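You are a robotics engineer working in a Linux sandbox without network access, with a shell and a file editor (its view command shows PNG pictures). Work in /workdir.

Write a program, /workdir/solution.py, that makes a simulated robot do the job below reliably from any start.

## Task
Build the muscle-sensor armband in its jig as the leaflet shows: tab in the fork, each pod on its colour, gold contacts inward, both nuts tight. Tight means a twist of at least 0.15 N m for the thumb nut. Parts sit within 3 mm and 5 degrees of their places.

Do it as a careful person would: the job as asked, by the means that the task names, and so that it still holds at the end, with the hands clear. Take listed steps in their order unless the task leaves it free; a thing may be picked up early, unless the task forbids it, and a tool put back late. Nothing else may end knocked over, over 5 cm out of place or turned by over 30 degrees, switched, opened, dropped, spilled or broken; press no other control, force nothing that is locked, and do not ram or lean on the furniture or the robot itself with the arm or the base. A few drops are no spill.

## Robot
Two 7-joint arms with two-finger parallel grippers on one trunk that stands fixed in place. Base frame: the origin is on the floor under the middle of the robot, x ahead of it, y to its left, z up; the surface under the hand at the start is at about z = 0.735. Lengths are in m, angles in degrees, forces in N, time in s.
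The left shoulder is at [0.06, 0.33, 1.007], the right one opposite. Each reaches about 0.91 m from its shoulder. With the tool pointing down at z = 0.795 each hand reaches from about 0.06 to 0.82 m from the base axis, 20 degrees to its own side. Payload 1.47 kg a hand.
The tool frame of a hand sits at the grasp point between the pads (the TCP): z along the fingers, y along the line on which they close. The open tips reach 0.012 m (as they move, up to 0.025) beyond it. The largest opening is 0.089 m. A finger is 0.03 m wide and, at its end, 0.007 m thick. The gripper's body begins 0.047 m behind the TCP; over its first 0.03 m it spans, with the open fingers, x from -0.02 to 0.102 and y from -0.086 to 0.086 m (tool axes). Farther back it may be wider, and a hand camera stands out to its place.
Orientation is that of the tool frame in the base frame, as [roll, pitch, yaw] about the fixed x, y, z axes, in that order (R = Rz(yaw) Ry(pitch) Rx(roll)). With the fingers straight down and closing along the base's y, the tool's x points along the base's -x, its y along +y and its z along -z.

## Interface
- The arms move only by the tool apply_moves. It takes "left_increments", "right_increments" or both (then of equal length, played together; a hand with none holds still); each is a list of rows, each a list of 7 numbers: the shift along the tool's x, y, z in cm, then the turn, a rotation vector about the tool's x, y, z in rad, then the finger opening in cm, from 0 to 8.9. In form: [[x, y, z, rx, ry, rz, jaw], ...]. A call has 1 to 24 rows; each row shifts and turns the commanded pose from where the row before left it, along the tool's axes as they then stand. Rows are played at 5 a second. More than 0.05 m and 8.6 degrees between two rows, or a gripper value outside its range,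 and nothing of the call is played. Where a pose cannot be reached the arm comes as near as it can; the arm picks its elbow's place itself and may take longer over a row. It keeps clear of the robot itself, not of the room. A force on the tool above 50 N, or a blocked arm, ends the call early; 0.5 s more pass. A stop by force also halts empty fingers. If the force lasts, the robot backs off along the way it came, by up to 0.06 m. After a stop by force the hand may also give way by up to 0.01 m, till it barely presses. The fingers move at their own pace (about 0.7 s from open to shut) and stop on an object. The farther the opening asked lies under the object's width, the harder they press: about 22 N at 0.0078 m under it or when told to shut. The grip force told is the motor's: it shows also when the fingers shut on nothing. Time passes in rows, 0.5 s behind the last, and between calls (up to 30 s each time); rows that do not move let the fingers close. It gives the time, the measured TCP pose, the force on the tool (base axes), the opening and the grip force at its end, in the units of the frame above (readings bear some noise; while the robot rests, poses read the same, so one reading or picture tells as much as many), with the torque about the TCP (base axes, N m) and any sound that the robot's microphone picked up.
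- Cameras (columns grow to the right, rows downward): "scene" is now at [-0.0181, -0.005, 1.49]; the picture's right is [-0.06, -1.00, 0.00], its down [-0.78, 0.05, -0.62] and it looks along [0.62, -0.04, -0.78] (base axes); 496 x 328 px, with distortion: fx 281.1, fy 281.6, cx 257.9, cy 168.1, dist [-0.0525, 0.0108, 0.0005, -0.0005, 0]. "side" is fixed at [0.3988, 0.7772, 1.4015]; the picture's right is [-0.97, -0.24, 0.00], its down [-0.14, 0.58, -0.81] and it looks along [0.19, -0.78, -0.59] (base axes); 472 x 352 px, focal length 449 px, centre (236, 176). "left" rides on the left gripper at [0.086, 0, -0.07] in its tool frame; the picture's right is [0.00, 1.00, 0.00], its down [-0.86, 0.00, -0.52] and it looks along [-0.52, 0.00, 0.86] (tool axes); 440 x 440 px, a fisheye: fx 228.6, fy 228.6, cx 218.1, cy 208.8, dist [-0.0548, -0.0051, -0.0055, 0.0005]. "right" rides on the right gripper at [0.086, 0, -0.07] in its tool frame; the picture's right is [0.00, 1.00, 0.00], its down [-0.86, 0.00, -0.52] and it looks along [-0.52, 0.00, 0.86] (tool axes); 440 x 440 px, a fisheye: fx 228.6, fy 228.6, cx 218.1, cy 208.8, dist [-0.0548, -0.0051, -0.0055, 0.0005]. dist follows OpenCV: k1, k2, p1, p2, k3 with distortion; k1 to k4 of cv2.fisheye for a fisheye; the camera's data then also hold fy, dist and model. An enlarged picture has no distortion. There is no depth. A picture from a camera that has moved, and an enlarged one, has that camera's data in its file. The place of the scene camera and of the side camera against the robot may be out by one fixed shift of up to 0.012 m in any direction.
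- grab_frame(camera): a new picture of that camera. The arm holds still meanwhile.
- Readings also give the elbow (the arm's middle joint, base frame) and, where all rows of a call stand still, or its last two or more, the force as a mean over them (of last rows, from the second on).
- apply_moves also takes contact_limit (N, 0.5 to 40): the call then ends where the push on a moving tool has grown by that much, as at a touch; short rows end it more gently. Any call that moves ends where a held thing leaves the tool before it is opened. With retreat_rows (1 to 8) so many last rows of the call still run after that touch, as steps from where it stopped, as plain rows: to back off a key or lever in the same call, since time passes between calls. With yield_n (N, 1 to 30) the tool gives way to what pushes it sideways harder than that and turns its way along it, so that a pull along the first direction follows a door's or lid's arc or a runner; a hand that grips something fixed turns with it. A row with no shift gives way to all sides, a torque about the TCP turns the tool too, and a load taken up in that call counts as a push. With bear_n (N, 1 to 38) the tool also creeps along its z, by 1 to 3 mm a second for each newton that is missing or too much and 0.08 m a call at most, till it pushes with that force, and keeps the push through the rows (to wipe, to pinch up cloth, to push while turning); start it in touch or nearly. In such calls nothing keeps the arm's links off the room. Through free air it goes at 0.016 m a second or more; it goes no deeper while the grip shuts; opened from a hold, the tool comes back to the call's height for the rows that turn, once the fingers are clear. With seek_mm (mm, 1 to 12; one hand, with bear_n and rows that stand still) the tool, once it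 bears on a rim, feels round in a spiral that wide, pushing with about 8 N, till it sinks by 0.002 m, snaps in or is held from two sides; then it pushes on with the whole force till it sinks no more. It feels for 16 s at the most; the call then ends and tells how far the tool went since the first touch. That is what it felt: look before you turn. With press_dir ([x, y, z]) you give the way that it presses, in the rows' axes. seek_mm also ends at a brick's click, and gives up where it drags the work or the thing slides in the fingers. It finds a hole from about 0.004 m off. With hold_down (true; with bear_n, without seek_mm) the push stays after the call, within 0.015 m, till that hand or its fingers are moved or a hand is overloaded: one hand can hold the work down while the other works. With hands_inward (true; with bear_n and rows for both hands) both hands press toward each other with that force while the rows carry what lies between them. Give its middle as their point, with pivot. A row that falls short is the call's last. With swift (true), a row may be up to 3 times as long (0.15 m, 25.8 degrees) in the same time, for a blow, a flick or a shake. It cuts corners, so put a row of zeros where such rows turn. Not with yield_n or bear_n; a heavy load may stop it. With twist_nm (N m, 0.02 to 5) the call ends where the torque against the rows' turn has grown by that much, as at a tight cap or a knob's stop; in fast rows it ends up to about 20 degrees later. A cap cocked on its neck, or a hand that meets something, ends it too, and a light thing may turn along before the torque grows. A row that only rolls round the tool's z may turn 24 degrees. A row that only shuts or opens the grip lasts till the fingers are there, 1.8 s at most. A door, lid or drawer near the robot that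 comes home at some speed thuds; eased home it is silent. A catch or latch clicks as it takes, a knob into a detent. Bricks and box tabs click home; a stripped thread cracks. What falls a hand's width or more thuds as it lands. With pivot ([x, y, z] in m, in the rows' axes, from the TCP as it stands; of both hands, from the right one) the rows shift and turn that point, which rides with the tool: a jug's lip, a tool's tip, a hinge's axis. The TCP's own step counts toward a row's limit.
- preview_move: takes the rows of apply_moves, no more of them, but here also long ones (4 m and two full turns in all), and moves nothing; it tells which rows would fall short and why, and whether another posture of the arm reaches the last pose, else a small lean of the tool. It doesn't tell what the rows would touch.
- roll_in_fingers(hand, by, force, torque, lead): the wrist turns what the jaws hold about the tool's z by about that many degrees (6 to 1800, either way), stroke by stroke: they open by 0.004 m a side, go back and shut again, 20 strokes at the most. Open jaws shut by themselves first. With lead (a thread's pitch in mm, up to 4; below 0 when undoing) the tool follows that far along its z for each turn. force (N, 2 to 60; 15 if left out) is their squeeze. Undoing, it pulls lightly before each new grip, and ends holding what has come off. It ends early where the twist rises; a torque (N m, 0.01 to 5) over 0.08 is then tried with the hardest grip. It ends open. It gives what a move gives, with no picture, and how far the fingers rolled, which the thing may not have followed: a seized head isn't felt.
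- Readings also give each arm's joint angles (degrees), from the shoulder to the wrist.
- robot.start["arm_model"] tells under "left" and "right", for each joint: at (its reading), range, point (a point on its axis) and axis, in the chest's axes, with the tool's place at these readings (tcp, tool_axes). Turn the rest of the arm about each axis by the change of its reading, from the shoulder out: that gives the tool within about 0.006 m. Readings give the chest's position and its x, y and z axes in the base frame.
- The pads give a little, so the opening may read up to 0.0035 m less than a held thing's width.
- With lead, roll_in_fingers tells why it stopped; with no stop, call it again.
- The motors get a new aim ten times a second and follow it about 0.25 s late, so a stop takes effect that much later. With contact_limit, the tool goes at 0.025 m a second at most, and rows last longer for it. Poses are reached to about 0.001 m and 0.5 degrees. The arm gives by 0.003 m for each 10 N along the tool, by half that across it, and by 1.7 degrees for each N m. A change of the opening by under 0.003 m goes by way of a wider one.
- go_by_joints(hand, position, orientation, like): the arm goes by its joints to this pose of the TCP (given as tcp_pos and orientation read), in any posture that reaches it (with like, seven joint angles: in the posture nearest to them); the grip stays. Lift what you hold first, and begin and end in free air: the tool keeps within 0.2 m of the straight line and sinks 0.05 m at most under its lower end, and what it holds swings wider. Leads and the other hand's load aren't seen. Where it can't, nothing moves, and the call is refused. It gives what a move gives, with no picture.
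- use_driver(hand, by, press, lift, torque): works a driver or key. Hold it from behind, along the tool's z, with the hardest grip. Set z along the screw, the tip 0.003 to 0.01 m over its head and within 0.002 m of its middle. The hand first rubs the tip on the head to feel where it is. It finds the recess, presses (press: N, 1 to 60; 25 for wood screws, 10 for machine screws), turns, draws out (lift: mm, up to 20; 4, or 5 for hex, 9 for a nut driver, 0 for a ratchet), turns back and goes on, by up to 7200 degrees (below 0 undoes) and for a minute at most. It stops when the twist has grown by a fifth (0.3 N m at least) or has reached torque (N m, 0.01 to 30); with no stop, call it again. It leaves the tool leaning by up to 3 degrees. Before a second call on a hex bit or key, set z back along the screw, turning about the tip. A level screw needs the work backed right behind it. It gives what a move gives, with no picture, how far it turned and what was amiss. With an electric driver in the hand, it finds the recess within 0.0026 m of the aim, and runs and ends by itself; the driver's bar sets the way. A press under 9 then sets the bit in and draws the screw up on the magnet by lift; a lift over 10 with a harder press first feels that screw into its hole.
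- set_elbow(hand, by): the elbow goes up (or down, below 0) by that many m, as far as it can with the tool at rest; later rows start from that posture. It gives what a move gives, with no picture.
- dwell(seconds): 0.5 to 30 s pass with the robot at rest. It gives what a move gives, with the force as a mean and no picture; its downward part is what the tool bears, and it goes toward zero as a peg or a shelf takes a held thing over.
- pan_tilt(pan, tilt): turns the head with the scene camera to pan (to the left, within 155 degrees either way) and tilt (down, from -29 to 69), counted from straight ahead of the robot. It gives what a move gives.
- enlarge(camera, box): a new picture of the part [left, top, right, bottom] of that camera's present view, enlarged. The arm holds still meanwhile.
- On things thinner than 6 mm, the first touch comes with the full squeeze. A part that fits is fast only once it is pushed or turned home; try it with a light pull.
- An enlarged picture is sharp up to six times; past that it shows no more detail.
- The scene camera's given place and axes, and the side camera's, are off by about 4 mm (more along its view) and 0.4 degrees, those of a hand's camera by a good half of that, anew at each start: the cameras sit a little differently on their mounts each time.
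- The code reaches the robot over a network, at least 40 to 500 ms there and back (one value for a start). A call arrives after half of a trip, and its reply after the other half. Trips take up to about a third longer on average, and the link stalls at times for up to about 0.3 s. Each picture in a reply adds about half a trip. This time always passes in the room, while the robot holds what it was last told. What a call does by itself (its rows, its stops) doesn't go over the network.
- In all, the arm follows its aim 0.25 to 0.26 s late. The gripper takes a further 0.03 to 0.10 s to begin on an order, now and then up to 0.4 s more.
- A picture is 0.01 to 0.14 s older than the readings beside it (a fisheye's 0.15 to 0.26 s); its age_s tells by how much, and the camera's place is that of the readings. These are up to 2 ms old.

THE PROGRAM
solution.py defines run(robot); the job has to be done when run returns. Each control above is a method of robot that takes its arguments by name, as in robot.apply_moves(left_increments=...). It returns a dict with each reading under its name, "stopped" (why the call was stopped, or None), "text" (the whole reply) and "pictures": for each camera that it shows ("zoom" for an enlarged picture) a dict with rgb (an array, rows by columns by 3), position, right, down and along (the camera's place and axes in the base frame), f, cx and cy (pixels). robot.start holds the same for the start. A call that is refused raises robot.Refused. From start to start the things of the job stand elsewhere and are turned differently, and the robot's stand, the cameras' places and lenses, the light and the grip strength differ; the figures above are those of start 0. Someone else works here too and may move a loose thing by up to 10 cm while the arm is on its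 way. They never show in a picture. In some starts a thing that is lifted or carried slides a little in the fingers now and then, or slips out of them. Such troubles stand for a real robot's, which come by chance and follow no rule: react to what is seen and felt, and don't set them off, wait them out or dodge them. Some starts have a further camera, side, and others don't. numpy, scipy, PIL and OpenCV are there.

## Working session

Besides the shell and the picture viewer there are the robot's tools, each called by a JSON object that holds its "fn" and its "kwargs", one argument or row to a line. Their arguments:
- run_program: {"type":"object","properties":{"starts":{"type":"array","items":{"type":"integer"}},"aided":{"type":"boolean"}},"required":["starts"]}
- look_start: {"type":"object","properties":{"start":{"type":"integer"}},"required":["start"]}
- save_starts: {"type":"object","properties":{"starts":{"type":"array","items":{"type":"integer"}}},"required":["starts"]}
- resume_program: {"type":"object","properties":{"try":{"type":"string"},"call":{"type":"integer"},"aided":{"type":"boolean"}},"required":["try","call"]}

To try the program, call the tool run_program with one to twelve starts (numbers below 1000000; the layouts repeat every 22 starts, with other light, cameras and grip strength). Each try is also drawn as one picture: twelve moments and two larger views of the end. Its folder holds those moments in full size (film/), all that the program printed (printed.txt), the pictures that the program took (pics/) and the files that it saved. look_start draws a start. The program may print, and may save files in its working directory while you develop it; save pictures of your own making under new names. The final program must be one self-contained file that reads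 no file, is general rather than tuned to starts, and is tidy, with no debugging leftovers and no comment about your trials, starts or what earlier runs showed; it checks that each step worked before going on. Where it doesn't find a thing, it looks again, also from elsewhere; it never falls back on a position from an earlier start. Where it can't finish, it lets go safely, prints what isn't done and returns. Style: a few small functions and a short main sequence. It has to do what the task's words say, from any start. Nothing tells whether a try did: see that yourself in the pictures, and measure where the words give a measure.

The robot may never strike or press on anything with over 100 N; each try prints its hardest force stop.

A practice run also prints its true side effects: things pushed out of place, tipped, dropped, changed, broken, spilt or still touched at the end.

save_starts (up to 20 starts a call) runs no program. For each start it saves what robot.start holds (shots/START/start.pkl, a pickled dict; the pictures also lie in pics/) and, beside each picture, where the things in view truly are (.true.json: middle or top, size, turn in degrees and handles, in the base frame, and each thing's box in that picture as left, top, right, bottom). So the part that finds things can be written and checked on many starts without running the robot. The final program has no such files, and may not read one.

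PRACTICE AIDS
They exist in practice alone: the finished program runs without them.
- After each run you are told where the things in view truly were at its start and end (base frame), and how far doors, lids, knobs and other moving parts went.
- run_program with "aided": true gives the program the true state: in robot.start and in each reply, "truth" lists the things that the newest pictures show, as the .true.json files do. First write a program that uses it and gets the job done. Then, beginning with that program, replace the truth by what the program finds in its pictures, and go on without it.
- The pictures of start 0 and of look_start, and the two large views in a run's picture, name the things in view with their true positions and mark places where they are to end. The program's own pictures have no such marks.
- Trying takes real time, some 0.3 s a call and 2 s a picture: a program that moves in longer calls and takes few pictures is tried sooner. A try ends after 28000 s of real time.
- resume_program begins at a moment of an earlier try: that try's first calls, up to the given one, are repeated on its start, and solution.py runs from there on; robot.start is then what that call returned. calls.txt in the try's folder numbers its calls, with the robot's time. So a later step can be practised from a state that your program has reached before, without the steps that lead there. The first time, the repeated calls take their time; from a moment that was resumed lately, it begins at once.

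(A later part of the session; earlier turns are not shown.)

```bash
cd /workdir && ls && wc -l src/*.py && cat src/a_geometry.py
```

```text
__pycache__
build.sh
dev
pics
runs
shots
solution.py
src
src_v2
src_v3
src_v4
src_v5
src_v6
start0
tools
v
  259 src/a_geometry.py
  307 src/b_vision.py
  209 src/c_robot.py
  359 src/d_cell.py
  324 src/e_task.py
 1458 total
"""Builds the muscle-sensor armband in its jig.

The parts are found by fitting their shapes to camera pictures. Each is then picked, measured in
the fingers, set in its place and looked at again. Poses are 4 x 4 matrices in the base frame.
"""
import itertools
from collections import namedtuple
from contextlib import suppress

import cv2
import numpy as np
from numpy.lib.stride_tricks import sliding_window_view
from scipy.linalg import block_diag
from scipy.spatial import cKDTree
from scipy.spatial.transform import Rotation

X, Y, Z = np.eye(3)
DOWN = np.diag([-1.0, 1, -1])
TABLE = 0.735
PLATE = 0.008
AIR = 0.087  # What is so high above the table passes over all parts.
# The pods in the leaflet's order, each with the angle of its slot in the ring.
SLOTS = dict(green=144, yellow=108, orange=72, red=36, black=324, white=288, purple=252, blue=216)
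PITCH_CIRCLE = 53
# A tint is log(red / green), log(blue / green) and log(brightness). Those of the COLOURS are given
# less the table's, in shade and in sheen.
TABLE_TINT = -0.25, -0.13
COLOURS = dict(
    table=[(0, 0, -0.4), (0.03, 0, 0.15)], green=[(-0.45, -0.45, -0.35), (-0.17, -0.27, 0.15)],
    yellow=[(0.42, -1.15, 0.1), (0.38, -0.6, 0.55)], orange=[(0.85, -0.82, -0.05), (0.68, -0.38, 0.4)],
    red=[(1.25, -0.03, -0.3), (0.93, 0.05, 0.15)], black=[(0.21, 0.11, -1.1), (0.25, 0.12, -0.45)],
    white=[(0.27, 0.07, 0.35), (0.28, 0.08, 0.85)], purple=[(0.62, 0.78, -0.2), (0.52, 0.58, 0.25)],
    blue=[(-0.3, 0.6, -0.25), (-0.08, 0.48, 0.15)], teal=[(-0.6, 0.14, -0.6), (-0.45, 0.13, 0.15)],
    gold=[(0.35, -0.35, -0.45), (0.42, -0.45, 0.1)], steel=[(0.27, 0.11, 0.05), (0.27, 0.11, 0.45)],
    slate=[(0.22, 0.12, -0.6), (0.26, 0.14, 0.07)])


# ---------------------------------------------------------------- poses

def unit(v):
    return v / (np.linalg.norm(v, axis=-1, keepdims=True) + 1e-12)


def turn(vector):
    return cv2.Rodrigues(np.asarray(vector, float))[0]


def about(axis, degrees):
    return turn(axis * np.radians(degrees))


def rotvec(R):
    return Rotation.from_matrix(R).as_rotvec()


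def angle(a, b):
    return np.degrees(np.arccos(np.clip(unit(a) @ unit(b), -1, 1)))


def pose(p=(0, 0, 0), R=np.eye(3)):
    T = np.eye(4)
    T[:3, :3], T[:3, 3] = R, p
    return T


def carry(T, points):
    return points @ T[:3, :3].T + T[:3, 3]


def raised(T, height):
    return pose(height * Z) @ T


def turned(T, R, pivot):
    return pose(pivot - R @ pivot, R) @ T


inv = np.linalg.inv


# ---------------------------------------------------------------- shapes (given in mm, kept in m)

def rect(width, depth, z, x=0, y=0, radius=0):
    corners = np.array([[1, -1, 0], [1, 1, 0], [-1, 1, 0], [-1, -1, 0]])
    points = corners * [width / 2 - radius, depth / 2 - radius, 0] + [x, y, z]
    if radius:
        a = np.radians(np.arange(16) // 4 * 90 + np.arange(16) % 4 * 30 - 90)
        points = np.repeat(points, 4, 0) + radius * np.c_[np.cos(a), np.sin(a), 0 * a]
    return points


def disc(radius, z, x=0, y=0, sides=20):
    a = (np.arange(sides) + 0.5) * 2 * np.pi / sides
    return np.c_[x + radius * np.cos(a), y + radius * np.sin(a), z + 0 * a]


def hidden(points, eye, solids):
    """Which points one of the convex solids (rows of plane normal and offset) hides from the eye."""
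    out = np.zeros(len(points), bool)
    for planes in solids:
        a = points @ planes[:, :3].T - planes[:, 3] + 1e-4
        b = eye @ planes[:, :3].T - planes[:, 3] + 1e-4
        t = a / np.where(a == b, -1e-12, a - b)
        out |= np.where(a > b, t, 0).max(1) < np.where(a > b, 1, t).min(1)
    return out


def placed(solids, T):
    return [np.c_[s[:, :3] @ T[:3, :3].T, s[:, 3] + s[:, :3] @ T[:3, :3].T @ T[:3, 3]] for s in solids]


class Shape:
    """Points along a thing's edges, coloured spots on its faces, the solids that it fills, and the
    half turns after which it looks nearly the same."""

    def __init__(self, colour, pitch=1.5):
        self.colour, self.pitch = colour, pitch
        self.edges, self.spots, self.solids, self.flips = [], [], [], []

    def edge(self, a, b, normal, other, scale=0):
        """An edge between two faces. Inside the outline a blunt one shows only above some scale (px / m)."""
        n, scale = max(1, round(np.linalg.norm(b - a) / self.pitch)), scale if normal @ other > 0.6 else 0
        for t in (np.arange(n) + 0.5) / n:
            self.edges.append(np.r_[(a + t * (b - a)) / 1000, (b - a) / n / 1000, normal, other, scale])

    def paint(self, quad, colour, normal=Z):
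        a, b, c, d = quad
        m, n = (round(np.linalg.norm(side) / self.pitch / 2.5 + 0.2) for side in (b - a, d - a))
        for s, t in itertools.product((np.arange(m) + 0.5) / max(m, 1), (np.arange(n) + 0.5) / max(n, 1)):
            p = (1 - t) * (a + s * (b - a)) + t * (d + s * (c - d))
            self.spots.append(np.r_[p / 1000, normal, list(COLOURS).index(colour)])

    def mark(self, outline, colour=None, normal=Z):
        for a, b in zip(outline, np.roll(outline, -1, 0)):
            self.edge(a, b, normal, normal)
        if colour:
            self.paint(outline, colour)

    def loft(self, levels, colour=None, edges=True, solid=True, scale=np.inf):
        """A body through outlines at rising heights; clockwise outlines make a hole."""
        V = np.array(levels, float)
        W = np.roll(V, -1, 1)
        N = unit(np.cross(W[:-1] - V[:-1] + W[1:] - V[1:], V[1:] - V[:-1]))
        M = np.concatenate([0 * N[:1] - Z, N, 0 * N[:1] + Z])
        for i, k in np.ndindex(V.shape[:2]) if edges else ():
            self.edge(V[i, k], W[i, k], M[i, k], M[i + 1, k], scale)
            if i < len(N):
                self.edge(V[i, k], V[i + 1, k], N[i, k - 1], N[i, k], scale)
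        for i, k in np.ndindex(N.shape[:2]) if colour else ():
            self.paint([V[i, k], W[i, k], W[i + 1, k], V[i + 1, k]], colour, N[i, k])
        if solid:
            normals = np.r_[N.reshape(-1, 3), [-Z, Z]]
            anchors = np.r_[V[:-1].reshape(-1, 3), V[[0, -1], 0]] / 1000
            self.solids.append(np.c_[normals, (normals * anchors).sum(1)])

    def finish(self):
        self.edges, self.spots = np.array(self.edges), np.array(self.spots)
        self.cloud = np.r_[self.edges[:, :3], self.spots[:, :3]]
        self.middle = np.array([0, 0, self.cloud[:, 2].max() / 2])
        self.radius = np.linalg.norm(self.cloud - self.middle, axis=1).max()
        return self

    def seen(self, eye, scale):
        """The edge points and the spots that show from the eye; edges inside the outline count less."""
        E, S = self.edges, self.spots
        a, b = (((eye - E[:, :3]) * E[:, k:k + 3]).sum(1) > 0 for k in (6, 9))
        E = E[(a != b) | (a & b & (E[:, 12] < scale))]
        E[hidden(E[:, :3], self.middle + 9 * (self.middle - eye), self.solids), 3:6] *= 0.45
        S = S[(unit(eye - S[:, :3]) * S[:, 3:6]).sum(1) > 0.2]
        return [rows[~hidden(rows[:, :3], eye, self.solids)] for rows in (E, S)]


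def pod_shape(colour):
    """A sensor pod on its foot tenon, which has the shorter chamfer; the gold contacts face -y."""
    s, r = Shape(colour), 2.05
    rounding = [(r * np.sin(a) + 0.01, r - r * np.cos(a)) for a in np.radians([0, 30, 60, 90])]
    levels = [(c, 9.3 + h) for c, h in rounding] + [(c, 45.3 - h) for c, h in rounding[::-1]]
    s.loft([rect(26 - 2 * (r - c), 15 - 2 * (r - c), z, radius=c) for c, z in levels], colour, solid=False)
    s.loft([rect(24.8, 13.8, z) for z in (9.9, 44.7)], edges=False)
    s.loft([rect(10.6, 3.8, 0), rect(14, 8, 3), rect(14, 8, 9.3)], scale=2500)
    s.loft([rect(14, 8, 45.3), rect(14, 8, 49.2), rect(10.2, 4.6, 54)], scale=2500)
    for end in (-1, 1):
        s.paint(rect(22, 11, 27.3 + 18 * end), colour, end * Z)
        s.loft([rect(14.2, 8.2, z + 20.5 * end) for z in (24.8, 29.8)], colour, edges=False, solid=False)
    for z in (17.3, 27.2, 37.1):
        s.loft([rect(17.5, 2.5, z + h, y=-7.75) for h in (-2.8, 2.8)], 'gold')
    s.flips = [turned(np.eye(4), about(axis, 180), 0.0273 * Z) for axis in (Y, Z, X)]
    return s.finish()


def band_shape(colour):
    """The ten-sided band that both rings are made of."""
    s = Shape(colour, 2)
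    outer, inner = ([disc(r / np.cos(np.pi / 10), z, sides=10) for z in (0, 10)] for r in (62, 44))
    s.loft(outer, solid=False)
    s.loft([level[::-1] for level in inner], colour, solid=False)
    for k in range(10):
        s.loft([[o[k - 1], o[k], i[k], i[k - 1]] for o, i in zip(outer, inner)], edges=False)
        s.paint(rect(16, 6, 10, x=56) @ about(Z, 36 * k + 18).T, colour)
    for a in SLOTS.values():
        s.mark(rect(8.5, 14.6, 10, x=PITCH_CIRCLE) @ about(Z, a).T)
    return s


def pod_ring_shape():
    """The pod ring with its studs along x and its tab toward -y."""
    s = band_shape('slate')
    for (colour, a), x in itertools.product(SLOTS.items(), (46.15, 59.35)):
        s.mark(rect(4.1, 24, 10.2, x=x) @ about(Z, a).T, colour)
    s.loft([rect(16, 17, z, y=-72.5) for z in (0, 10)])
    for x in (-PITCH_CIRCLE, PITCH_CIRCLE):
        s.loft([disc(5, z, x, sides=12) for z in (10, 46.5)])
        s.loft([disc(r, z, x, sides=10) for r, z in ((2.45, 46.5), (2.45, 64.5), (1.45, 65.5))])
    return s.finish()


def top_ring_shape():
    s = band_shape('teal')
    for x in (-PITCH_CIRCLE, PITCH_CIRCLE):
        s.mark(disc(3.1, 10, x, sides=12))
    return s.finish()


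def nut_shape():
    s = Shape('white', 1)
    s.loft([disc(6.8, 0), disc(6.8, 4.8)])
    s.loft([disc(10.9, 4.8), disc(10.9, 13.1), disc(10.15, 14)], 'white')
    s.mark(disc(10.15, 14))
    s.mark(disc(2.85, 14))
    s.mark(disc(2.85, 0), normal=-Z)
    for a in range(0, 360, 60):
        s.paint(rect(4, 4, 14, x=7) @ about(Z, a).T, 'white')
        s.paint(rect(3.5, 3.5, 0, x=4.8) @ about(Z, a).T, 'white', -Z)
    s.flips = [turned(np.eye(4), about(Y, 180), 0.007 * Z)]
    return s.finish()


def jig_shape():
    """The jig's plate with its pins, its fork toward -y and its label, and the two racks beside it."""
    s = Shape('steel', 3)
    s.loft([rect(169, 179.2, z, y=-10) for z in (0, 8)])
    s.paint(rect(160, 160, 8, y=-4), 'steel')
    s.mark(rect(76, 10, 8.2, y=-91.2), 'white')
    for a in range(0, 360, 72):
        x, y, _ = about(Z, a) @ X * 39.6
        s.loft([disc(4, 8, x, y, 12), disc(4, 15.1, x, y, 12), disc(1.85, 18, x, y, 12)])
    for side in (-1, 1):
        s.loft([rect(7.75 - c, 11.7 - c, z, 12.35 * side, -73.5) for c, z in ((0, 8), (0, 14.9), (2.4, 18.3))])
        s.loft([rect(219, 44.2, z, 225 * side, 85) for z in (0, 8)])
        s.loft([rect(179.5, 22, z, 225 * side, 85) for z in (8, 18.3)])
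        s.paint(rect(176, 20, 18.3, 225 * side, 85), 'white')
    return s.finish()


def leaflet_shape():
    """The leaflet's board, leaning back toward +y from its foot."""
    s = Shape('white', 4)
    s.loft([rect(418, 4, 0, y=2), rect(418, 4, 265, y=145)], 'white')
    return s.finish()
```

```bash
cd /workdir && cat src/b_vision.py
```

```text
# ---------------------------------------------------------------- seeing

def sample(image, uv):
    uv = uv.astype('f4')
    return cv2.remap(image, uv[..., 0], uv[..., 1], cv2.INTER_LINEAR, borderMode=cv2.BORDER_REPLICATE)


def tints(rgb):
    rgb = rgb.astype('f4') + 10
    return np.log(np.stack([rgb[..., 0] / rgb[..., 1], rgb[..., 2] / rgb[..., 1], rgb.mean(-1)], -1))


def table_tint(camera, rgb):
    """The table's tint in a picture, and how much brightness may count: little if it shows no table."""
    tint = tints(rgb[::4, ::4]).reshape(-1, 3)
    table = tint[np.abs(tint[:, :2] - TABLE_TINT).max(1) < 0.15]
    if len(table) > len(tint) / 10:
        camera.cast = np.median(table[:, :2], 0)
        return np.float32([*camera.cast, np.median(table[:, 2]), 2.5])
    return np.float32([*camera.cast, np.median(tint[:, 2]) - 0.2, 0.8])


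def likeness(rgb, table):
    """How well each pixel fits each of the COLOURS: 1 for the one that it fits best."""
    weights = np.float32([6, 6, table[3]])
    known, tint = np.float32(list(COLOURS.values())) * weights, (tints(rgb) - table[:3]) * weights
    cost = np.minimum(*((known[:, k] ** 2).sum(1) - 2 * tint @ known[:, k].T for k in (0, 1)))
    return np.exp((cost.min(-1, keepdims=True) - cost) / 2)


class View:
    """A picture without distortion; its camera's mount corrects the pose that the robot told."""

    def __init__(self, camera, told, f, centre, rgb, hands=(), table=None):
        self.camera, self.told, self.f, self.centre, self.rgb = camera, told, f, np.array(centre), rgb
        self.hands, self.tone = hands, np.sqrt(rgb.astype('f4') + 8)
        self.table = table_tint(camera, rgb) if table is None else table

    @property
    def pose(self):
        return self.told @ self.camera.mount

    def project(self, points):
        d = carry(inv(self.pose), points)
        return self.centre + self.f * d[..., :2] / np.maximum(d[..., 2:], 1e-3)

    def scale(self, point):
        """Pixels to the metre at this point."""
        return self.f / carry(inv(self.pose), point)[2]

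    def holds(self, uv, border=2):
        return ((uv > border) & (uv < np.array(self.rgb.shape[1::-1]) - 1 - border)).all(-1)

    def crop(self, point, radius, scale):
        k, half = min(1, scale / self.scale(point)), int(radius * min(scale, self.scale(point))) + 4
        shift = half - k * self.project(point)
        size = int(2 * half / k) + 9
        corner = np.round(self.project(point)) - size // 2
        rgb = cv2.getRectSubPix(self.rgb, (size | 1, size | 1), tuple(corner + size // 2))
        rgb = cv2.GaussianBlur(rgb, (0, 0), 0.45 / k) if k < 0.8 else rgb
        rgb = cv2.warpAffine(rgb, np.c_[k * np.eye(2), shift + k * corner], (2 * half + 1, 2 * half + 1))
        return View(self.camera, self.told, k * self.f, k * self.centre + shift, rgb, self.hands, self.table)

    def colours(self, uv):
        return likeness(sample(self.rgb, uv), self.table)

    def outline(self, shape, T, blockers=()):
        """What should show of a shape: edge points with their pixel places, normals and lengths
        (mm); spots with their pixel places, colours and weights; and the share that is in sight."""
        eye, scale, blockers = self.pose[:3, 3], self.scale(T[:3, 3]), [*blockers, *self.hands]
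        E, S = shape.seen(carry(inv(T), eye), scale)
        P, Q = carry(T, E[:, :3]), carry(T, S[:, :3])
        uv, st = self.project(P), self.project(Q)
        along = self.project(P + E[:, 3:6] @ T[:3, :3].T) - uv
        length = np.linalg.norm(along, axis=1) * 1000 / scale
        area = shape.pitch ** 2 * (unit(eye - Q) * (S[:, 3:6] @ T[:3, :3].T)).sum(1)
        i, k = self.holds(uv) & ~hidden(P, eye, blockers), self.holds(st) & ~hidden(Q, eye, blockers)
        edges = E[i, :3], uv[i], unit(along[i])[:, ::-1] * [1, -1], length[i]
        return edges, (st[k], S[k, 6].astype(int), area[k]), i.mean() if i.any() else 0

    def nearest_edges(self, uv, normal, reach):
        """How far along each normal the picture has an edge, and how clear it is (0 to 1)."""
        blur, k = max(0.7, reach / 5), np.arange(-reach - 2, reach + 3)
        line, side = uv[:, None] + k[:, None] * normal[:, None], normal[:, None, ::-1] * [1, -1]
        tone = cv2.GaussianBlur(self.tone, (0, 0), blur)
        profile = sum(sample(tone, line + a * side) for a in (-blur, 0, blur)) / 3
        g = np.linalg.norm(profile[:, 2:] - profile[:, :-2], axis=2) * max(blur, 1.2)
        a, b, c, k = g[:, :-2], g[:, 1:-1], g[:, 2:], k[2:-2]
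        peak = np.where((b >= a) & (b > c), b, 0)
        best = np.arange(len(uv)), (np.sqrt(peak) * np.exp(-(k / reach) ** 2)).argmax(1)
        fine = np.clip(0.5 * (a - c)[best] / np.minimum((a - 2 * b + c)[best], -1e-6), -1, 1)
        return k[best[1]] + fine, np.clip(peak[best] / 0.5, 0, 1)


def slide(view, shape, guesses, radius):
    """Slides each guessed pose over the picture to where edges and colours agree best. Yields how
    well they agree, and the ray from the camera to the shape's middle."""
    middle = carry(guesses[0], shape.middle)
    view = view.crop(middle, 1.5 * shape.radius + radius, np.clip(34 / shape.radius, 700, 2000))
    tone, n = cv2.GaussianBlur(view.tone, (0, 0), 0.7), int(radius * view.scale(middle)) + 1
    gv, gu = np.gradient(tone, axis=(0, 1))
    maps = [np.linalg.norm(gu * np.cos(a) + gv * np.sin(a), axis=2) for a in np.arange(8, dtype='f4') * np.pi / 8]
    maps = [np.clip((maps[k] - 0.8 * maps[k - 4]) / 0.35, 0, 1) for k in range(8)]
    maps = [(e + cv2.dilate(e, np.ones((3, 3)))) / 2 for e in maps] + [*likeness(view.rgb, view.table).transpose(2, 0, 1)]
    maps = [np.pad(layer - 0.4, n) for layer in maps]
    windows = sliding_window_view(np.float32(maps), (2 * n + 1, 2 * n + 1), (1, 2))
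    for T in guesses:
        (_, uv, normal, length), (st, colour, area), _ = view.outline(shape, T)
        way = np.round(np.arctan2(normal[:, 1], normal[:, 0]) * 8 / np.pi).astype(int) % 8
        (u, v), layer = np.round(np.r_[uv, st]).astype(int).T, np.r_[way, 8 + colour]
        weight, lots = np.float32(np.r_[length, area]), (slice(k, k + 200) for k in range(0, len(u) + 1, 200))
        merit = sum(np.tensordot(weight[k], windows[layer[k], v[k], u[k]], 1) for k in lots)
        pixel = view.project(carry(T, shape.middle)) + np.unravel_index(merit.argmax(), merit.shape)[::-1] - n
        yield merit.max(), unit(view.pose[:3, :3] @ np.r_[pixel - view.centre, view.f])


def meeting_point(eyes, rays, near):
    """Where rays meet; one ray alone meets the level of the given point."""
    across = [np.eye(3) - np.outer(ray, ray) for ray in rays] + [np.outer(Z, Z) / 500]
    return np.linalg.solve(sum(across), sum(A @ p for A, p in zip(across, [*eyes, near])))


def slack(mm, degrees, R=np.eye(3)):
    """How far a pose may be off along and about each of three axes."""
    return block_diag(R * mm / 1000, R * np.radians(degrees))


ON_FLOOR, UNEVEN, ANYHOW = slack([20, 20, 0.1], [0.01, 0.01, 10]), slack([10, 10, 3], [2, 2, 10]), slack(10, 10)
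CERTAIN, SURE, FAIR, POOR = 0.8, 0.72, 0.5, 0.3


def fit(views, shape, T, play, blockers=(), mount_play=np.zeros((6, 6)), reaches=(2.5, 1.5, 0.8, 0.5)):
    """Brings the shape's edges onto those of the pictures, sought within ever smaller reaches (mm).
    The camera's mount may be given some play too."""
    play, moved, camera = block_diag(play, mount_play), np.zeros(12), views[0].camera
    for reach in reaches:
        middle, rows = carry(T, shape.middle), []
        for view in views:
            points, uv, normal, length = view.outline(shape, T, blockers)[0]
            if len(uv):
                scale, eye, P = view.scale(middle), view.pose, carry(T, points)
                pixels = max(2, round(reach * scale / 1000))
                off, clear = view.nearest_edges(uv, normal, pixels)
                d = carry(inv(eye), P)
                g = view.f * np.c_[normal, -(normal * d[:, :2]).sum(1) / d[:, 2]] / d[:, 2:]
                w = g @ eye[:3, :3].T
                rows.append(np.c_[w, np.cross(P - middle, w), -g, -np.cross(d, g), off,
                                  clear * length / 2, np.full(len(uv), pixels / 3)])
        if not rows:
            break
        rows, step = np.concatenate(rows), np.zeros(12)
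        J, (off, weight, width) = rows[:, :12] @ play, rows[:, 12:].T
        for _ in range(6):
            w = weight / (1 + ((J @ step - off) / width) ** 2) ** 2
            step = np.linalg.solve(J.T @ (J * w[:, None]) + np.eye(12), J.T @ (w * off) - moved)
        moved, step = moved + step, play @ step
        T = pose(step[:3]) @ turned(T, turn(step[3:6]), middle)
        camera.mount = camera.mount @ pose(step[6:9], turn(step[9:]))
    return T


def judge(view, shape, T, blockers=()):
    """How well a pose explains the picture: a merit to compare poses by, and a grade from 0 to 1."""
    (_, uv, normal, length), (st, colour, area), share = view.outline(shape, T, blockers)
    if share < 0.1 or not len(st):
        return 0, 0
    width = max(1.2, view.scale(T[:3, 3]) * 0.0004)
    off, clear = view.nearest_edges(uv, normal, round(2 * width))
    edge = clear * np.exp(-(off / width) ** 2)
    tint = view.colours(st[None])[0, np.arange(len(st)), colour]
    own = area * (colour == list(COLOURS).index(shape.colour)) + 1e-9
    grade = np.average(edge, weights=length) * np.average(tint, weights=own) ** 0.5 * min(1, share / 0.45)
    return length @ (edge - 0.5) + area @ (tint - 0.4), grade


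Match = namedtuple('Match', 'pose merit grade')


def worth(match):
    return min(match.merit, match.merit * match.grade)


def best_match(views, shape, starts, play, blockers=()):
    """The best of the fits from these poses."""
    fits = (fit(views, shape, T, play, blockers) for T in starts)
    return max((Match(T, *np.mean([judge(view, shape, T, blockers) for view in views], 0)) for T in fits), key=worth)


def locate(views, shape, guesses, radius, play, blockers=(), tries=4, also=()):
    """The best match within a radius of the guesses, or right at one of the further poses."""
    slid, starts = zip(guesses, *(slide(view, shape, guesses, radius) for view in views)), list(also)
    spread = play[:3, :3] @ play[:3, :3].T
    follow = spread @ inv(spread + 5e-7 * np.eye(3))
    for T, *hits in sorted(slid, key=lambda row: -sum(merit for merit, _ in row[1:]))[:tries]:
        middle = carry(T, shape.middle)
        met = meeting_point([view.pose[:3, 3] for view in views], [ray for _, ray in hits], middle)
        starts.append(pose(follow @ np.clip(met - middle, -3 * radius, 3 * radius)) @ T)
    return best_match(views, shape, starts, play, blockers)


def align(views, shape, T, play, blockers):
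    """Fits a shape's pose and the mount of the camera to its views from several sides."""
    camera, shift, step = views[0].camera, play[:3, :3], np.zeros(6)
    guesses = [raised(T, height) for height in (-0.007, 0, 0.007)]
    seen = [locate([view], shape, guesses, 0.025, slack([20, 20, 10], [0.2, 0.2, 1]), blockers).pose for view in views]
    off = np.concatenate([(P - T)[:3, 3] for P in seen]) * 1000
    J = np.concatenate([np.c_[1000 * shift, -3 * view.pose[:3, :3]] for view in views])
    for width in (50, 10, 5, 2, 2):
        weight = 1 / (1 + ((J @ step - off) / width) ** 2)
        step = np.linalg.solve(J.T @ (J * weight[:, None]) + np.eye(6), J.T @ (weight * off))
    camera.mount = camera.mount @ pose(0.003 * step[3:])
    return fit(views, shape, pose(shift @ step[:3]) @ T, play, blockers, slack(2, 0.1), (3, 2, 2, 1.5, 1, 0.8, 0.5, 0.5))


def way_round(views, shape, match, flips, play, blockers, lead=2):
    """The match fitted once more, or one of its flips if that has a clear lead in merit."""
    others = [best_match(views, shape, [match.pose @ flip], play, blockers) for flip in flips]
    starts = [match.pose, *(other.pose @ flip for other, flip in zip(others, flips))]
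    match = max(match, best_match(views, shape, starts, play, blockers), key=worth)
    other = max(others, key=worth, default=match)
    return other if other.merit > match.merit + lead and other.grade > match.grade else match


def tipped(shape, T):
    """The poses that tip a shape a little to all sides."""
    return [turned(T, turn(0.005 / shape.radius * np.array(tip)), carry(T, shape.middle))
            for tip in itertools.product((0, -1, 1, -2, 2), (0, -1, 1, -2, 2), (0, -1, 1))]


def tumbled(shape, T):
    """Poses of all orientations about a shape's middle."""
    return [pose(carry(T, shape.middle) - R @ shape.middle, R) for R in Rotation.random(500, random_state=0).as_matrix()]


def recognise(views, shape, expected, guesses, blockers):
    """The match for a shape that should be in an expected pose, but may lie otherwise or lean on something."""
    match, good = locate(views, shape, guesses, 0.02, UNEVEN, blockers, also=expected), SURE if shape.flips else FAIR
    for vary, anew in ((tipped, True), (tumbled if shape.flips else tipped, False), (tipped, False), (None, False)):
        match = way_round(views, shape, match, shape.flips, UNEVEN, blockers)
        if match.grade > good or vary is None:
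            return match
        guesses = vary(shape, expected[0] if anew else match.pose)
        match = locate(views, shape, guesses, 0.025, ANYHOW, blockers, 6, [match.pose])


def stitch(camera, pictures, hands=()):
    """One view from enlarged pictures that a camera took from one place."""
    first = pictures[0]
    f, boxes = first['f'], []
    for p in pictures:
        boxes.append((np.array([[0, 0], p['rgb'].shape[1::-1]]) - [p['cx'], p['cy']]) * f / p['f'])
    low = np.min(boxes, (0, 1))
    size = np.round(np.max(boxes, (0, 1)) - low).astype(int)
    rgb, filled = np.zeros((*size[::-1], 3), 'f4'), np.zeros(size[::-1], bool)
    for p, box in zip(pictures, boxes):
        M = np.c_[np.eye(2) * f / p['f'], box[0] - low]
        tile = cv2.warpAffine(np.float32(p['rgb']) + 1, M, size, borderMode=cv2.BORDER_REPLICATE)
        inside = cv2.warpAffine(np.ones(p['rgb'].shape[:2], 'u1'), M, size, flags=cv2.INTER_NEAREST) > 0
        gain = np.median(rgb[inside & filled] / tile[inside & filled]) if (inside & filled).any() else 1
        rgb[~filled] = gain * tile[~filled]
        filled |= inside
    return View(camera, picture_pose(first), f, -low, rgb - 1, hands)


def picture_pose(picture):
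    axes = np.array([picture['right'], picture['down'], picture['along']]).T
    return pose(picture['position'], Rotation.from_matrix(axes).as_matrix())


def table_map(view, colour, height=0):
    """A grid over the table, and how much of the colour the view shows at each of its points."""
    grid = np.stack(np.meshgrid(np.arange(0.25, 1, 0.004), np.arange(-0.55, 0.7, 0.004), TABLE + height), -1)[:, :, 0]
    uv = view.project(grid)
    return grid, view.colours(uv)[..., list(COLOURS).index(colour)] * view.holds(uv)


def likely_places(view, shape):
    """The places where the shape's colour gathers in a patch or band of its size, best first."""
    grid, colour = table_map(view, shape.colour, shape.spots[:, 2].mean())
    own = shape.spots[shape.spots[:, 6] == list(COLOURS).index(shape.colour)]
    low, high = np.percentile(np.linalg.norm(own[:, :2], axis=1), (0, 90)) / 0.004
    r = np.hypot(*np.mgrid[-32:33, -32:33])
    inside, outside = (r > low - 2) & (r < high), (r > high + 2) & (r < high + 6) | (r < low - 4)
    heat = cv2.filter2D(colour, -1, inside / inside.sum() - 0.8 * outside / outside.sum())
    for _ in range(40):
        if heat.max() < 0.22:
            return
        place = grid.reshape(-1, 3)[heat.argmax()]
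        heat[np.abs(grid - place).max(2) < max(0.022, shape.radius / 2)] = 0
        yield place


def level(view, T, height):
    """A pose set upright and moved along the line of sight to a height."""
    eye, ray = view.pose[:3, 3], (T - view.pose)[:3, 3]
    return pose(eye + ray * (height - eye[2]) / ray[2], turn(np.arctan2(T[1, 0], T[0, 0]) * Z))


def resting(shape, place, floor, rests, yaws):
    """The poses in which a shape may rest with its middle over a place."""
    poses = []
    for rest, yaw in itertools.product(rests, yaws):
        R = about(Z, yaw) @ rest
        poses.append(pose([*(place - R @ shape.middle)[:2], floor - (shape.cloud @ R[2]).min()], R))
    return poses
```

```bash
cd /workdir && cat src/c_robot.py
```

```text
# ---------------------------------------------------------------- the robot

class Trouble(Exception):
    """A step did not work out."""


class Link:
    """Calls the robot's controls and keeps its newest readings."""

    def __init__(self, robot):
        self.robot, self.now = robot, dict(robot.start)

    def __call__(self, control, **arguments):
        try:
            reply = getattr(self.robot, control)(**arguments)
        except self.robot.Refused as refusal:
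            raise Trouble(f'{control} was refused: {refusal}')
        self.now.update(reply)
        return reply


class Camera:
    def __init__(self, link, name):
        self.link, self.name, self.mount, self.cast = link, name, np.eye(4), TABLE_TINT
        self.lens = link.robot.start['pictures'][name]

    def look(self, told, points, hands=(), tiles=(1, 1)):
        """An enlarged view of the points, from the pose that the camera is told to have."""
        lens, tiles = self.lens, np.array(tiles)
        K = np.array([[lens['f'], 0, lens['cx']], [0, lens['fy'], lens['cy']], [0, 0, 1]])
        model, size = cv2.fisheye if lens['model'] == 'fisheye' else cv2, np.array(lens['rgb'].shape[1::-1])
        ahead = np.maximum(carry(inv(told @ self.mount), points), [-9, -9, 0.02])
        ahead = np.clip(ahead / ahead[:, 2:], -1, 1)
        uv = model.projectPoints(ahead[:, None], np.zeros(3), np.zeros(3), K, lens['dist'])[0][:, 0]
        low, high = np.clip([uv.min(0), uv.max(0)], 0.05 * size, 0.95 * size)
        pitch = (high - low) / (tiles + 0.15)
        half = size * np.clip((1.15 * pitch / size).max(), 1 / 6, 0.9) / 2
        middles = [np.clip(low + (np.add(k, 0.575)) * pitch, half, size - 1 - half) for k in np.ndindex(*tiles)]
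        boxes = [np.r_[m - half, m + half].round().astype(int).tolist() for m in middles]
        pictures = [self.link('enlarge', camera=self.name, box=box)['pictures']['zoom'] for box in boxes]
        return stitch(self, pictures, hands)


def hand_boxes(gap):
    """The gripper as boxes in the tool frame, each with its x, y and z range: fingers first, camera last."""
    g, boxes = gap * 500, []
    for a, b, *z in ((0, 7, 13, 25), (0, 14, -15, 13), (-4, 18, -25, -15), (-4, 33, -35, -25), (-4, 55, -47, -35)):
        boxes += [(-15.5, 15.5, g + a, g + b, *z), (-15.5, 15.5, -g - b, -g - a, *z)]
    boxes += [(-22, 32, -65, 65, -78, -47), (-60, 60, -65, 65, -300, -78), (32, 102, -25, 25, -110, -52)]
    return np.reshape(boxes, (-1, 3, 2)) / 1000


def clearance(boxes, T, cloud):
    """How far boxes at the pose T stay from a cloud of points, up to 2 cm; below 0 they overlap."""
    points = carry(inv(T), cloud)
    points = points[((points > boxes[..., 0].min(0) - 0.02) & (points < boxes[..., 1].max(0) + 0.02)).all(1)]
    return (np.abs(points[:, None] - boxes.mean(2)) - np.diff(boxes)[..., 0] / 2).max(2).min(initial=0.02)


def lowest(boxes, T):
    return T[2, 3] + (boxes * T[2, :3, None]).min(2).sum(1).min()


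def distance(A, B):
    """How far apart two poses are, in mm and in degrees."""
    return 1000 * np.linalg.norm(A[:3, 3] - B[:3, 3]), np.degrees(np.linalg.norm(rotvec(A[:3, :3] @ B[:3, :3].T)))


class Arm:
    def __init__(self, link, name):
        self.link, self.name, self.side = link, name, 1 if name == 'left' else -1
        model, chest = link.now['arm_model'][name], pose(link.now['chest position'], np.array(link.now['chest axes']).T)
        self.at, self.limits = np.radians(model['at']), np.radians(model['range'])
        self.points, self.axes = carry(chest, np.array(model['point'])), unit(np.array(model['axis']) @ chest[:3, :3].T)
        self.tool, self.shoulder = chest @ pose(model['tcp'], np.array(model['tool_axes']).T), self.points[0]
        self.camera, self.aim, self.jaw, self.load = Camera(link, name), self.pose, 0.089, None
        self.eye = inv(self.pose) @ picture_pose(self.camera.lens)
        self.home = pose([0.27, 0.45, 1.02] if name == 'left' else [0.46, -0.33, 1.09], about(X, 180))
        self.fence = -np.inf  # No joint goes farther to the right.

    def read(self, reading):
        return self.link.now[f'{self.name}_{reading}']

    @property
    def pose(self):
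        return pose(self.read('tcp_pos'), Rotation.from_euler('xyz', self.read('orientation'), degrees=True).as_matrix())

    def look(self, points):
        """An enlarged view of the points, taken once the arm has settled."""
        self.link('dwell', seconds=1)
        return self.camera.look(self.pose @ self.eye, points, self.solids())

    def solids(self):
        """The fingers and the gripper's body, which may hide things from a camera."""
        normals = np.r_[-np.eye(3), np.eye(3)]
        boxes = hand_boxes(self.read('finger_gap'))[:-2]
        return placed([np.c_[normals, np.r_[-box[:, 0], box[:, 1]]] for box in boxes], self.pose)

    def forward(self, q):
        """The tool's pose at these joint angles, and the joints' places and axes."""
        T, points, axes = np.eye(4), [], []
        for axis, point, change in zip(self.axes, self.points, q - self.at):
            points.append(carry(T, point))
            axes.append(T[:3, :3] @ axis)
            T = T @ turned(np.eye(4), turn(axis * change), point)
        return T @ self.tool, np.array(points), np.array(axes)

    def spare(self, T):
        """How much farther the arm could stretch at this pose of the tool."""
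        wrist = carry(inv(T), self.shoulder) + 0.247 * Z
        return 0.646 - np.hypot(np.hypot(*wrist[:2]) - 0.076, wrist[2])

    def within_reach(self, T):
        while self.spare(T) < 0 and np.linalg.norm((T[:3, 3] - self.shoulder)[:2]) > 0.3:
            T = pose(unit(self.shoulder - T[:3, 3]) * [0.002, 0.002, 0]) @ T
        return T

    def posture(self, T):
        """Joint angles for a pose, with the elbow up and no joint near its end, or None."""
        out = T[:3, 3] - 0.2 * T[:3, 2] - self.shoulder
        q, free = np.r_[-self.side * np.arctan2(out[1], out[0]), np.radians([25, 0, 95, 0, 60, 0])], [0, 1, 3, 4, 5, 6]
        R = self.forward(q)[0][:3, :3].T @ T[:3, :3]
        q[6] = -self.side * np.arctan2(R[1, 0] - R[0, 1], R[0, 0] + R[1, 1])
        for _ in range(40):
            now, points, axes = self.forward(q)
            miss = np.r_[(T - now)[:3, 3], 0.3 * rotvec(T[:3, :3] @ now[:3, :3].T)]
            if np.linalg.norm(miss) < 5e-4:
                q = (q + np.pi) % (2 * np.pi) - np.pi
                within = np.all(np.abs(q - self.limits.mean(1)) < np.diff(self.limits)[:, 0] / 2 - 0.1)
                return q if within and points[3:, 1].min() > self.fence else None
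            J = np.c_[np.cross(axes, now[:3, 3] - points), 0.3 * axes][free].T
            step = J.T @ np.linalg.solve(J @ J.T + (1e-6 + 0.02 * miss @ miss) * np.eye(6), miss)
            q[free] += step * min(1, 0.5 / np.abs(step).max())
        return None

    def move(self, *path, step=0.045, **options):
        """Moves the tool straight from pose to pose. Tells whether it got there."""
        rows, way = [], unit((path[-1] - (self.aim, *path)[-2])[:3, 3])
        for T in path:
            change = inv(self.aim) @ T
            shift, spin, self.aim = change[:3, 3], rotvec(change[:3, :3]), T
            n = int(max(np.linalg.norm(shift) / step, np.linalg.norm(spin) / 0.14)) + 1
            rows += [np.r_[turn(-spin * k / n) @ shift * 100 / n, spin / n, self.jaw * 100].tolist() for k in range(n)]
        stopped = any(self.link('apply_moves', **{f'{self.name}_increments': rows[k:k + 24]}, **options)['stopped']
                      for k in range(0, len(rows), 24))
        if stopped and 'contact_limit' in options:
            self.aim = pose(way * (way @ (self.pose - self.aim)[:3, 3])) @ self.aim
        astray = max(distance(self.pose, self.aim)) > 3.5
        if astray:
            self.aim = self.pose
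        return not (stopped or astray)

    def correct(self):
        """Has the next move make up for most of what the tool is off its aim."""
        self.aim = pose(0.7 * (self.pose - self.aim)[:3, 3]) @ self.aim

    def set_jaw(self, opening):
        self.jaw = float(np.clip(opening, 0, 0.089))
        self.move(self.aim)

    def holds_something(self):
        return self.read('finger_gap') > self.jaw + 0.003 and self.read('grasp_force') > 5

    def jump(self, T):
        """Goes to a pose by the joints, which keeps the elbow upright, or else along that way in rows."""
        q, euler = self.posture(T), Rotation.from_matrix(T[:3, :3]).as_euler('xyz', degrees=True)
        if q is not None:
            with suppress(Trouble):
                stopped = self.link('go_by_joints', hand=self.name, position=T[:3, 3].tolist(),
                                    orientation=euler.tolist(), like=np.degrees(q).tolist())['stopped']
                self.aim = self.pose if stopped else T
                return not stopped
        _, passed = self.route(self.aim, T, 0) or ([], [])
        return self.move(*passed[1:-1], T, step=0.02)

    def route(self, A, B, splits=2):
        """The stops of a way by the joints, enough that it neither sags nor swings wide, and the poses passed."""
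        q0, q1 = self.posture(A), self.posture(B)
        if q0 is None or q1 is None:
            return None
        count = int(max(distance(A, B)[0] / 25, np.abs(q1 - q0).max() / 0.12)) + 3
        passed = [self.forward(q)[0] for q in np.linspace(q0, q1, count)]
        line, track = np.linspace(A[:3, 3], B[:3, 3], count), np.array(passed)[:, :3, 3]
        if splits and (track[:, 2].min() < line[:, 2].min() - 0.015 or np.linalg.norm(track - line, axis=1).max() > 0.15):
            middle = self.within_reach(pose(line[count // 2], passed[count // 2][:3, :3]))
            first, second = self.route(A, middle, splits - 1), self.route(middle, B, splits - 1)
            if first and second:
                return first[0] + second[0], first[1] + second[1]
        return [B], passed

    def travel(self, T, cloud, load=()):
        """Goes through the air to a pose. It sets out and arrives as much higher and farther back as
        keeps hand and load clear of the cloud."""
        start, boxes = self.aim, np.array([*hand_boxes(max(self.jaw, self.read('finger_gap'))), *load])
        room = min(0.012, clearance(boxes, start, cloud), clearance(boxes, T, cloud)) - 0.003
        low, best = min(lowest(boxes, start), lowest(boxes, T)) - 0.005, (-np.inf, start, [T])
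        detours = [pose([-back, 0, up]) for back, up in ((0, 0), (0, 0.02), (0.03, 0.02), (0.07, 0.04), (0.13, 0.06))]
        for i, k in sorted(np.ndindex(5, 5), key=sum):
            A, B = self.within_reach(detours[i] @ start), self.within_reach(detours[k] @ T)
            stops, passed = self.route(A, B) or ([], [])
            margin = min((min(clearance(boxes, P, cloud) - room, lowest(boxes, P) - low) for P in passed), default=-np.inf)
            best = max(best, (margin, A, stops), key=lambda way: way[0])
            if margin > 0:
                break
        for go, P in ((self.move, best[1]), *((self.jump, P) for P in best[2]), (self.move, T)):
            if max(distance(self.aim, P)) > 0.3 and not go(P) and max(distance(self.pose, P)) > 12:
                raise Trouble(f'the {self.name} arm was stopped on its way')
```

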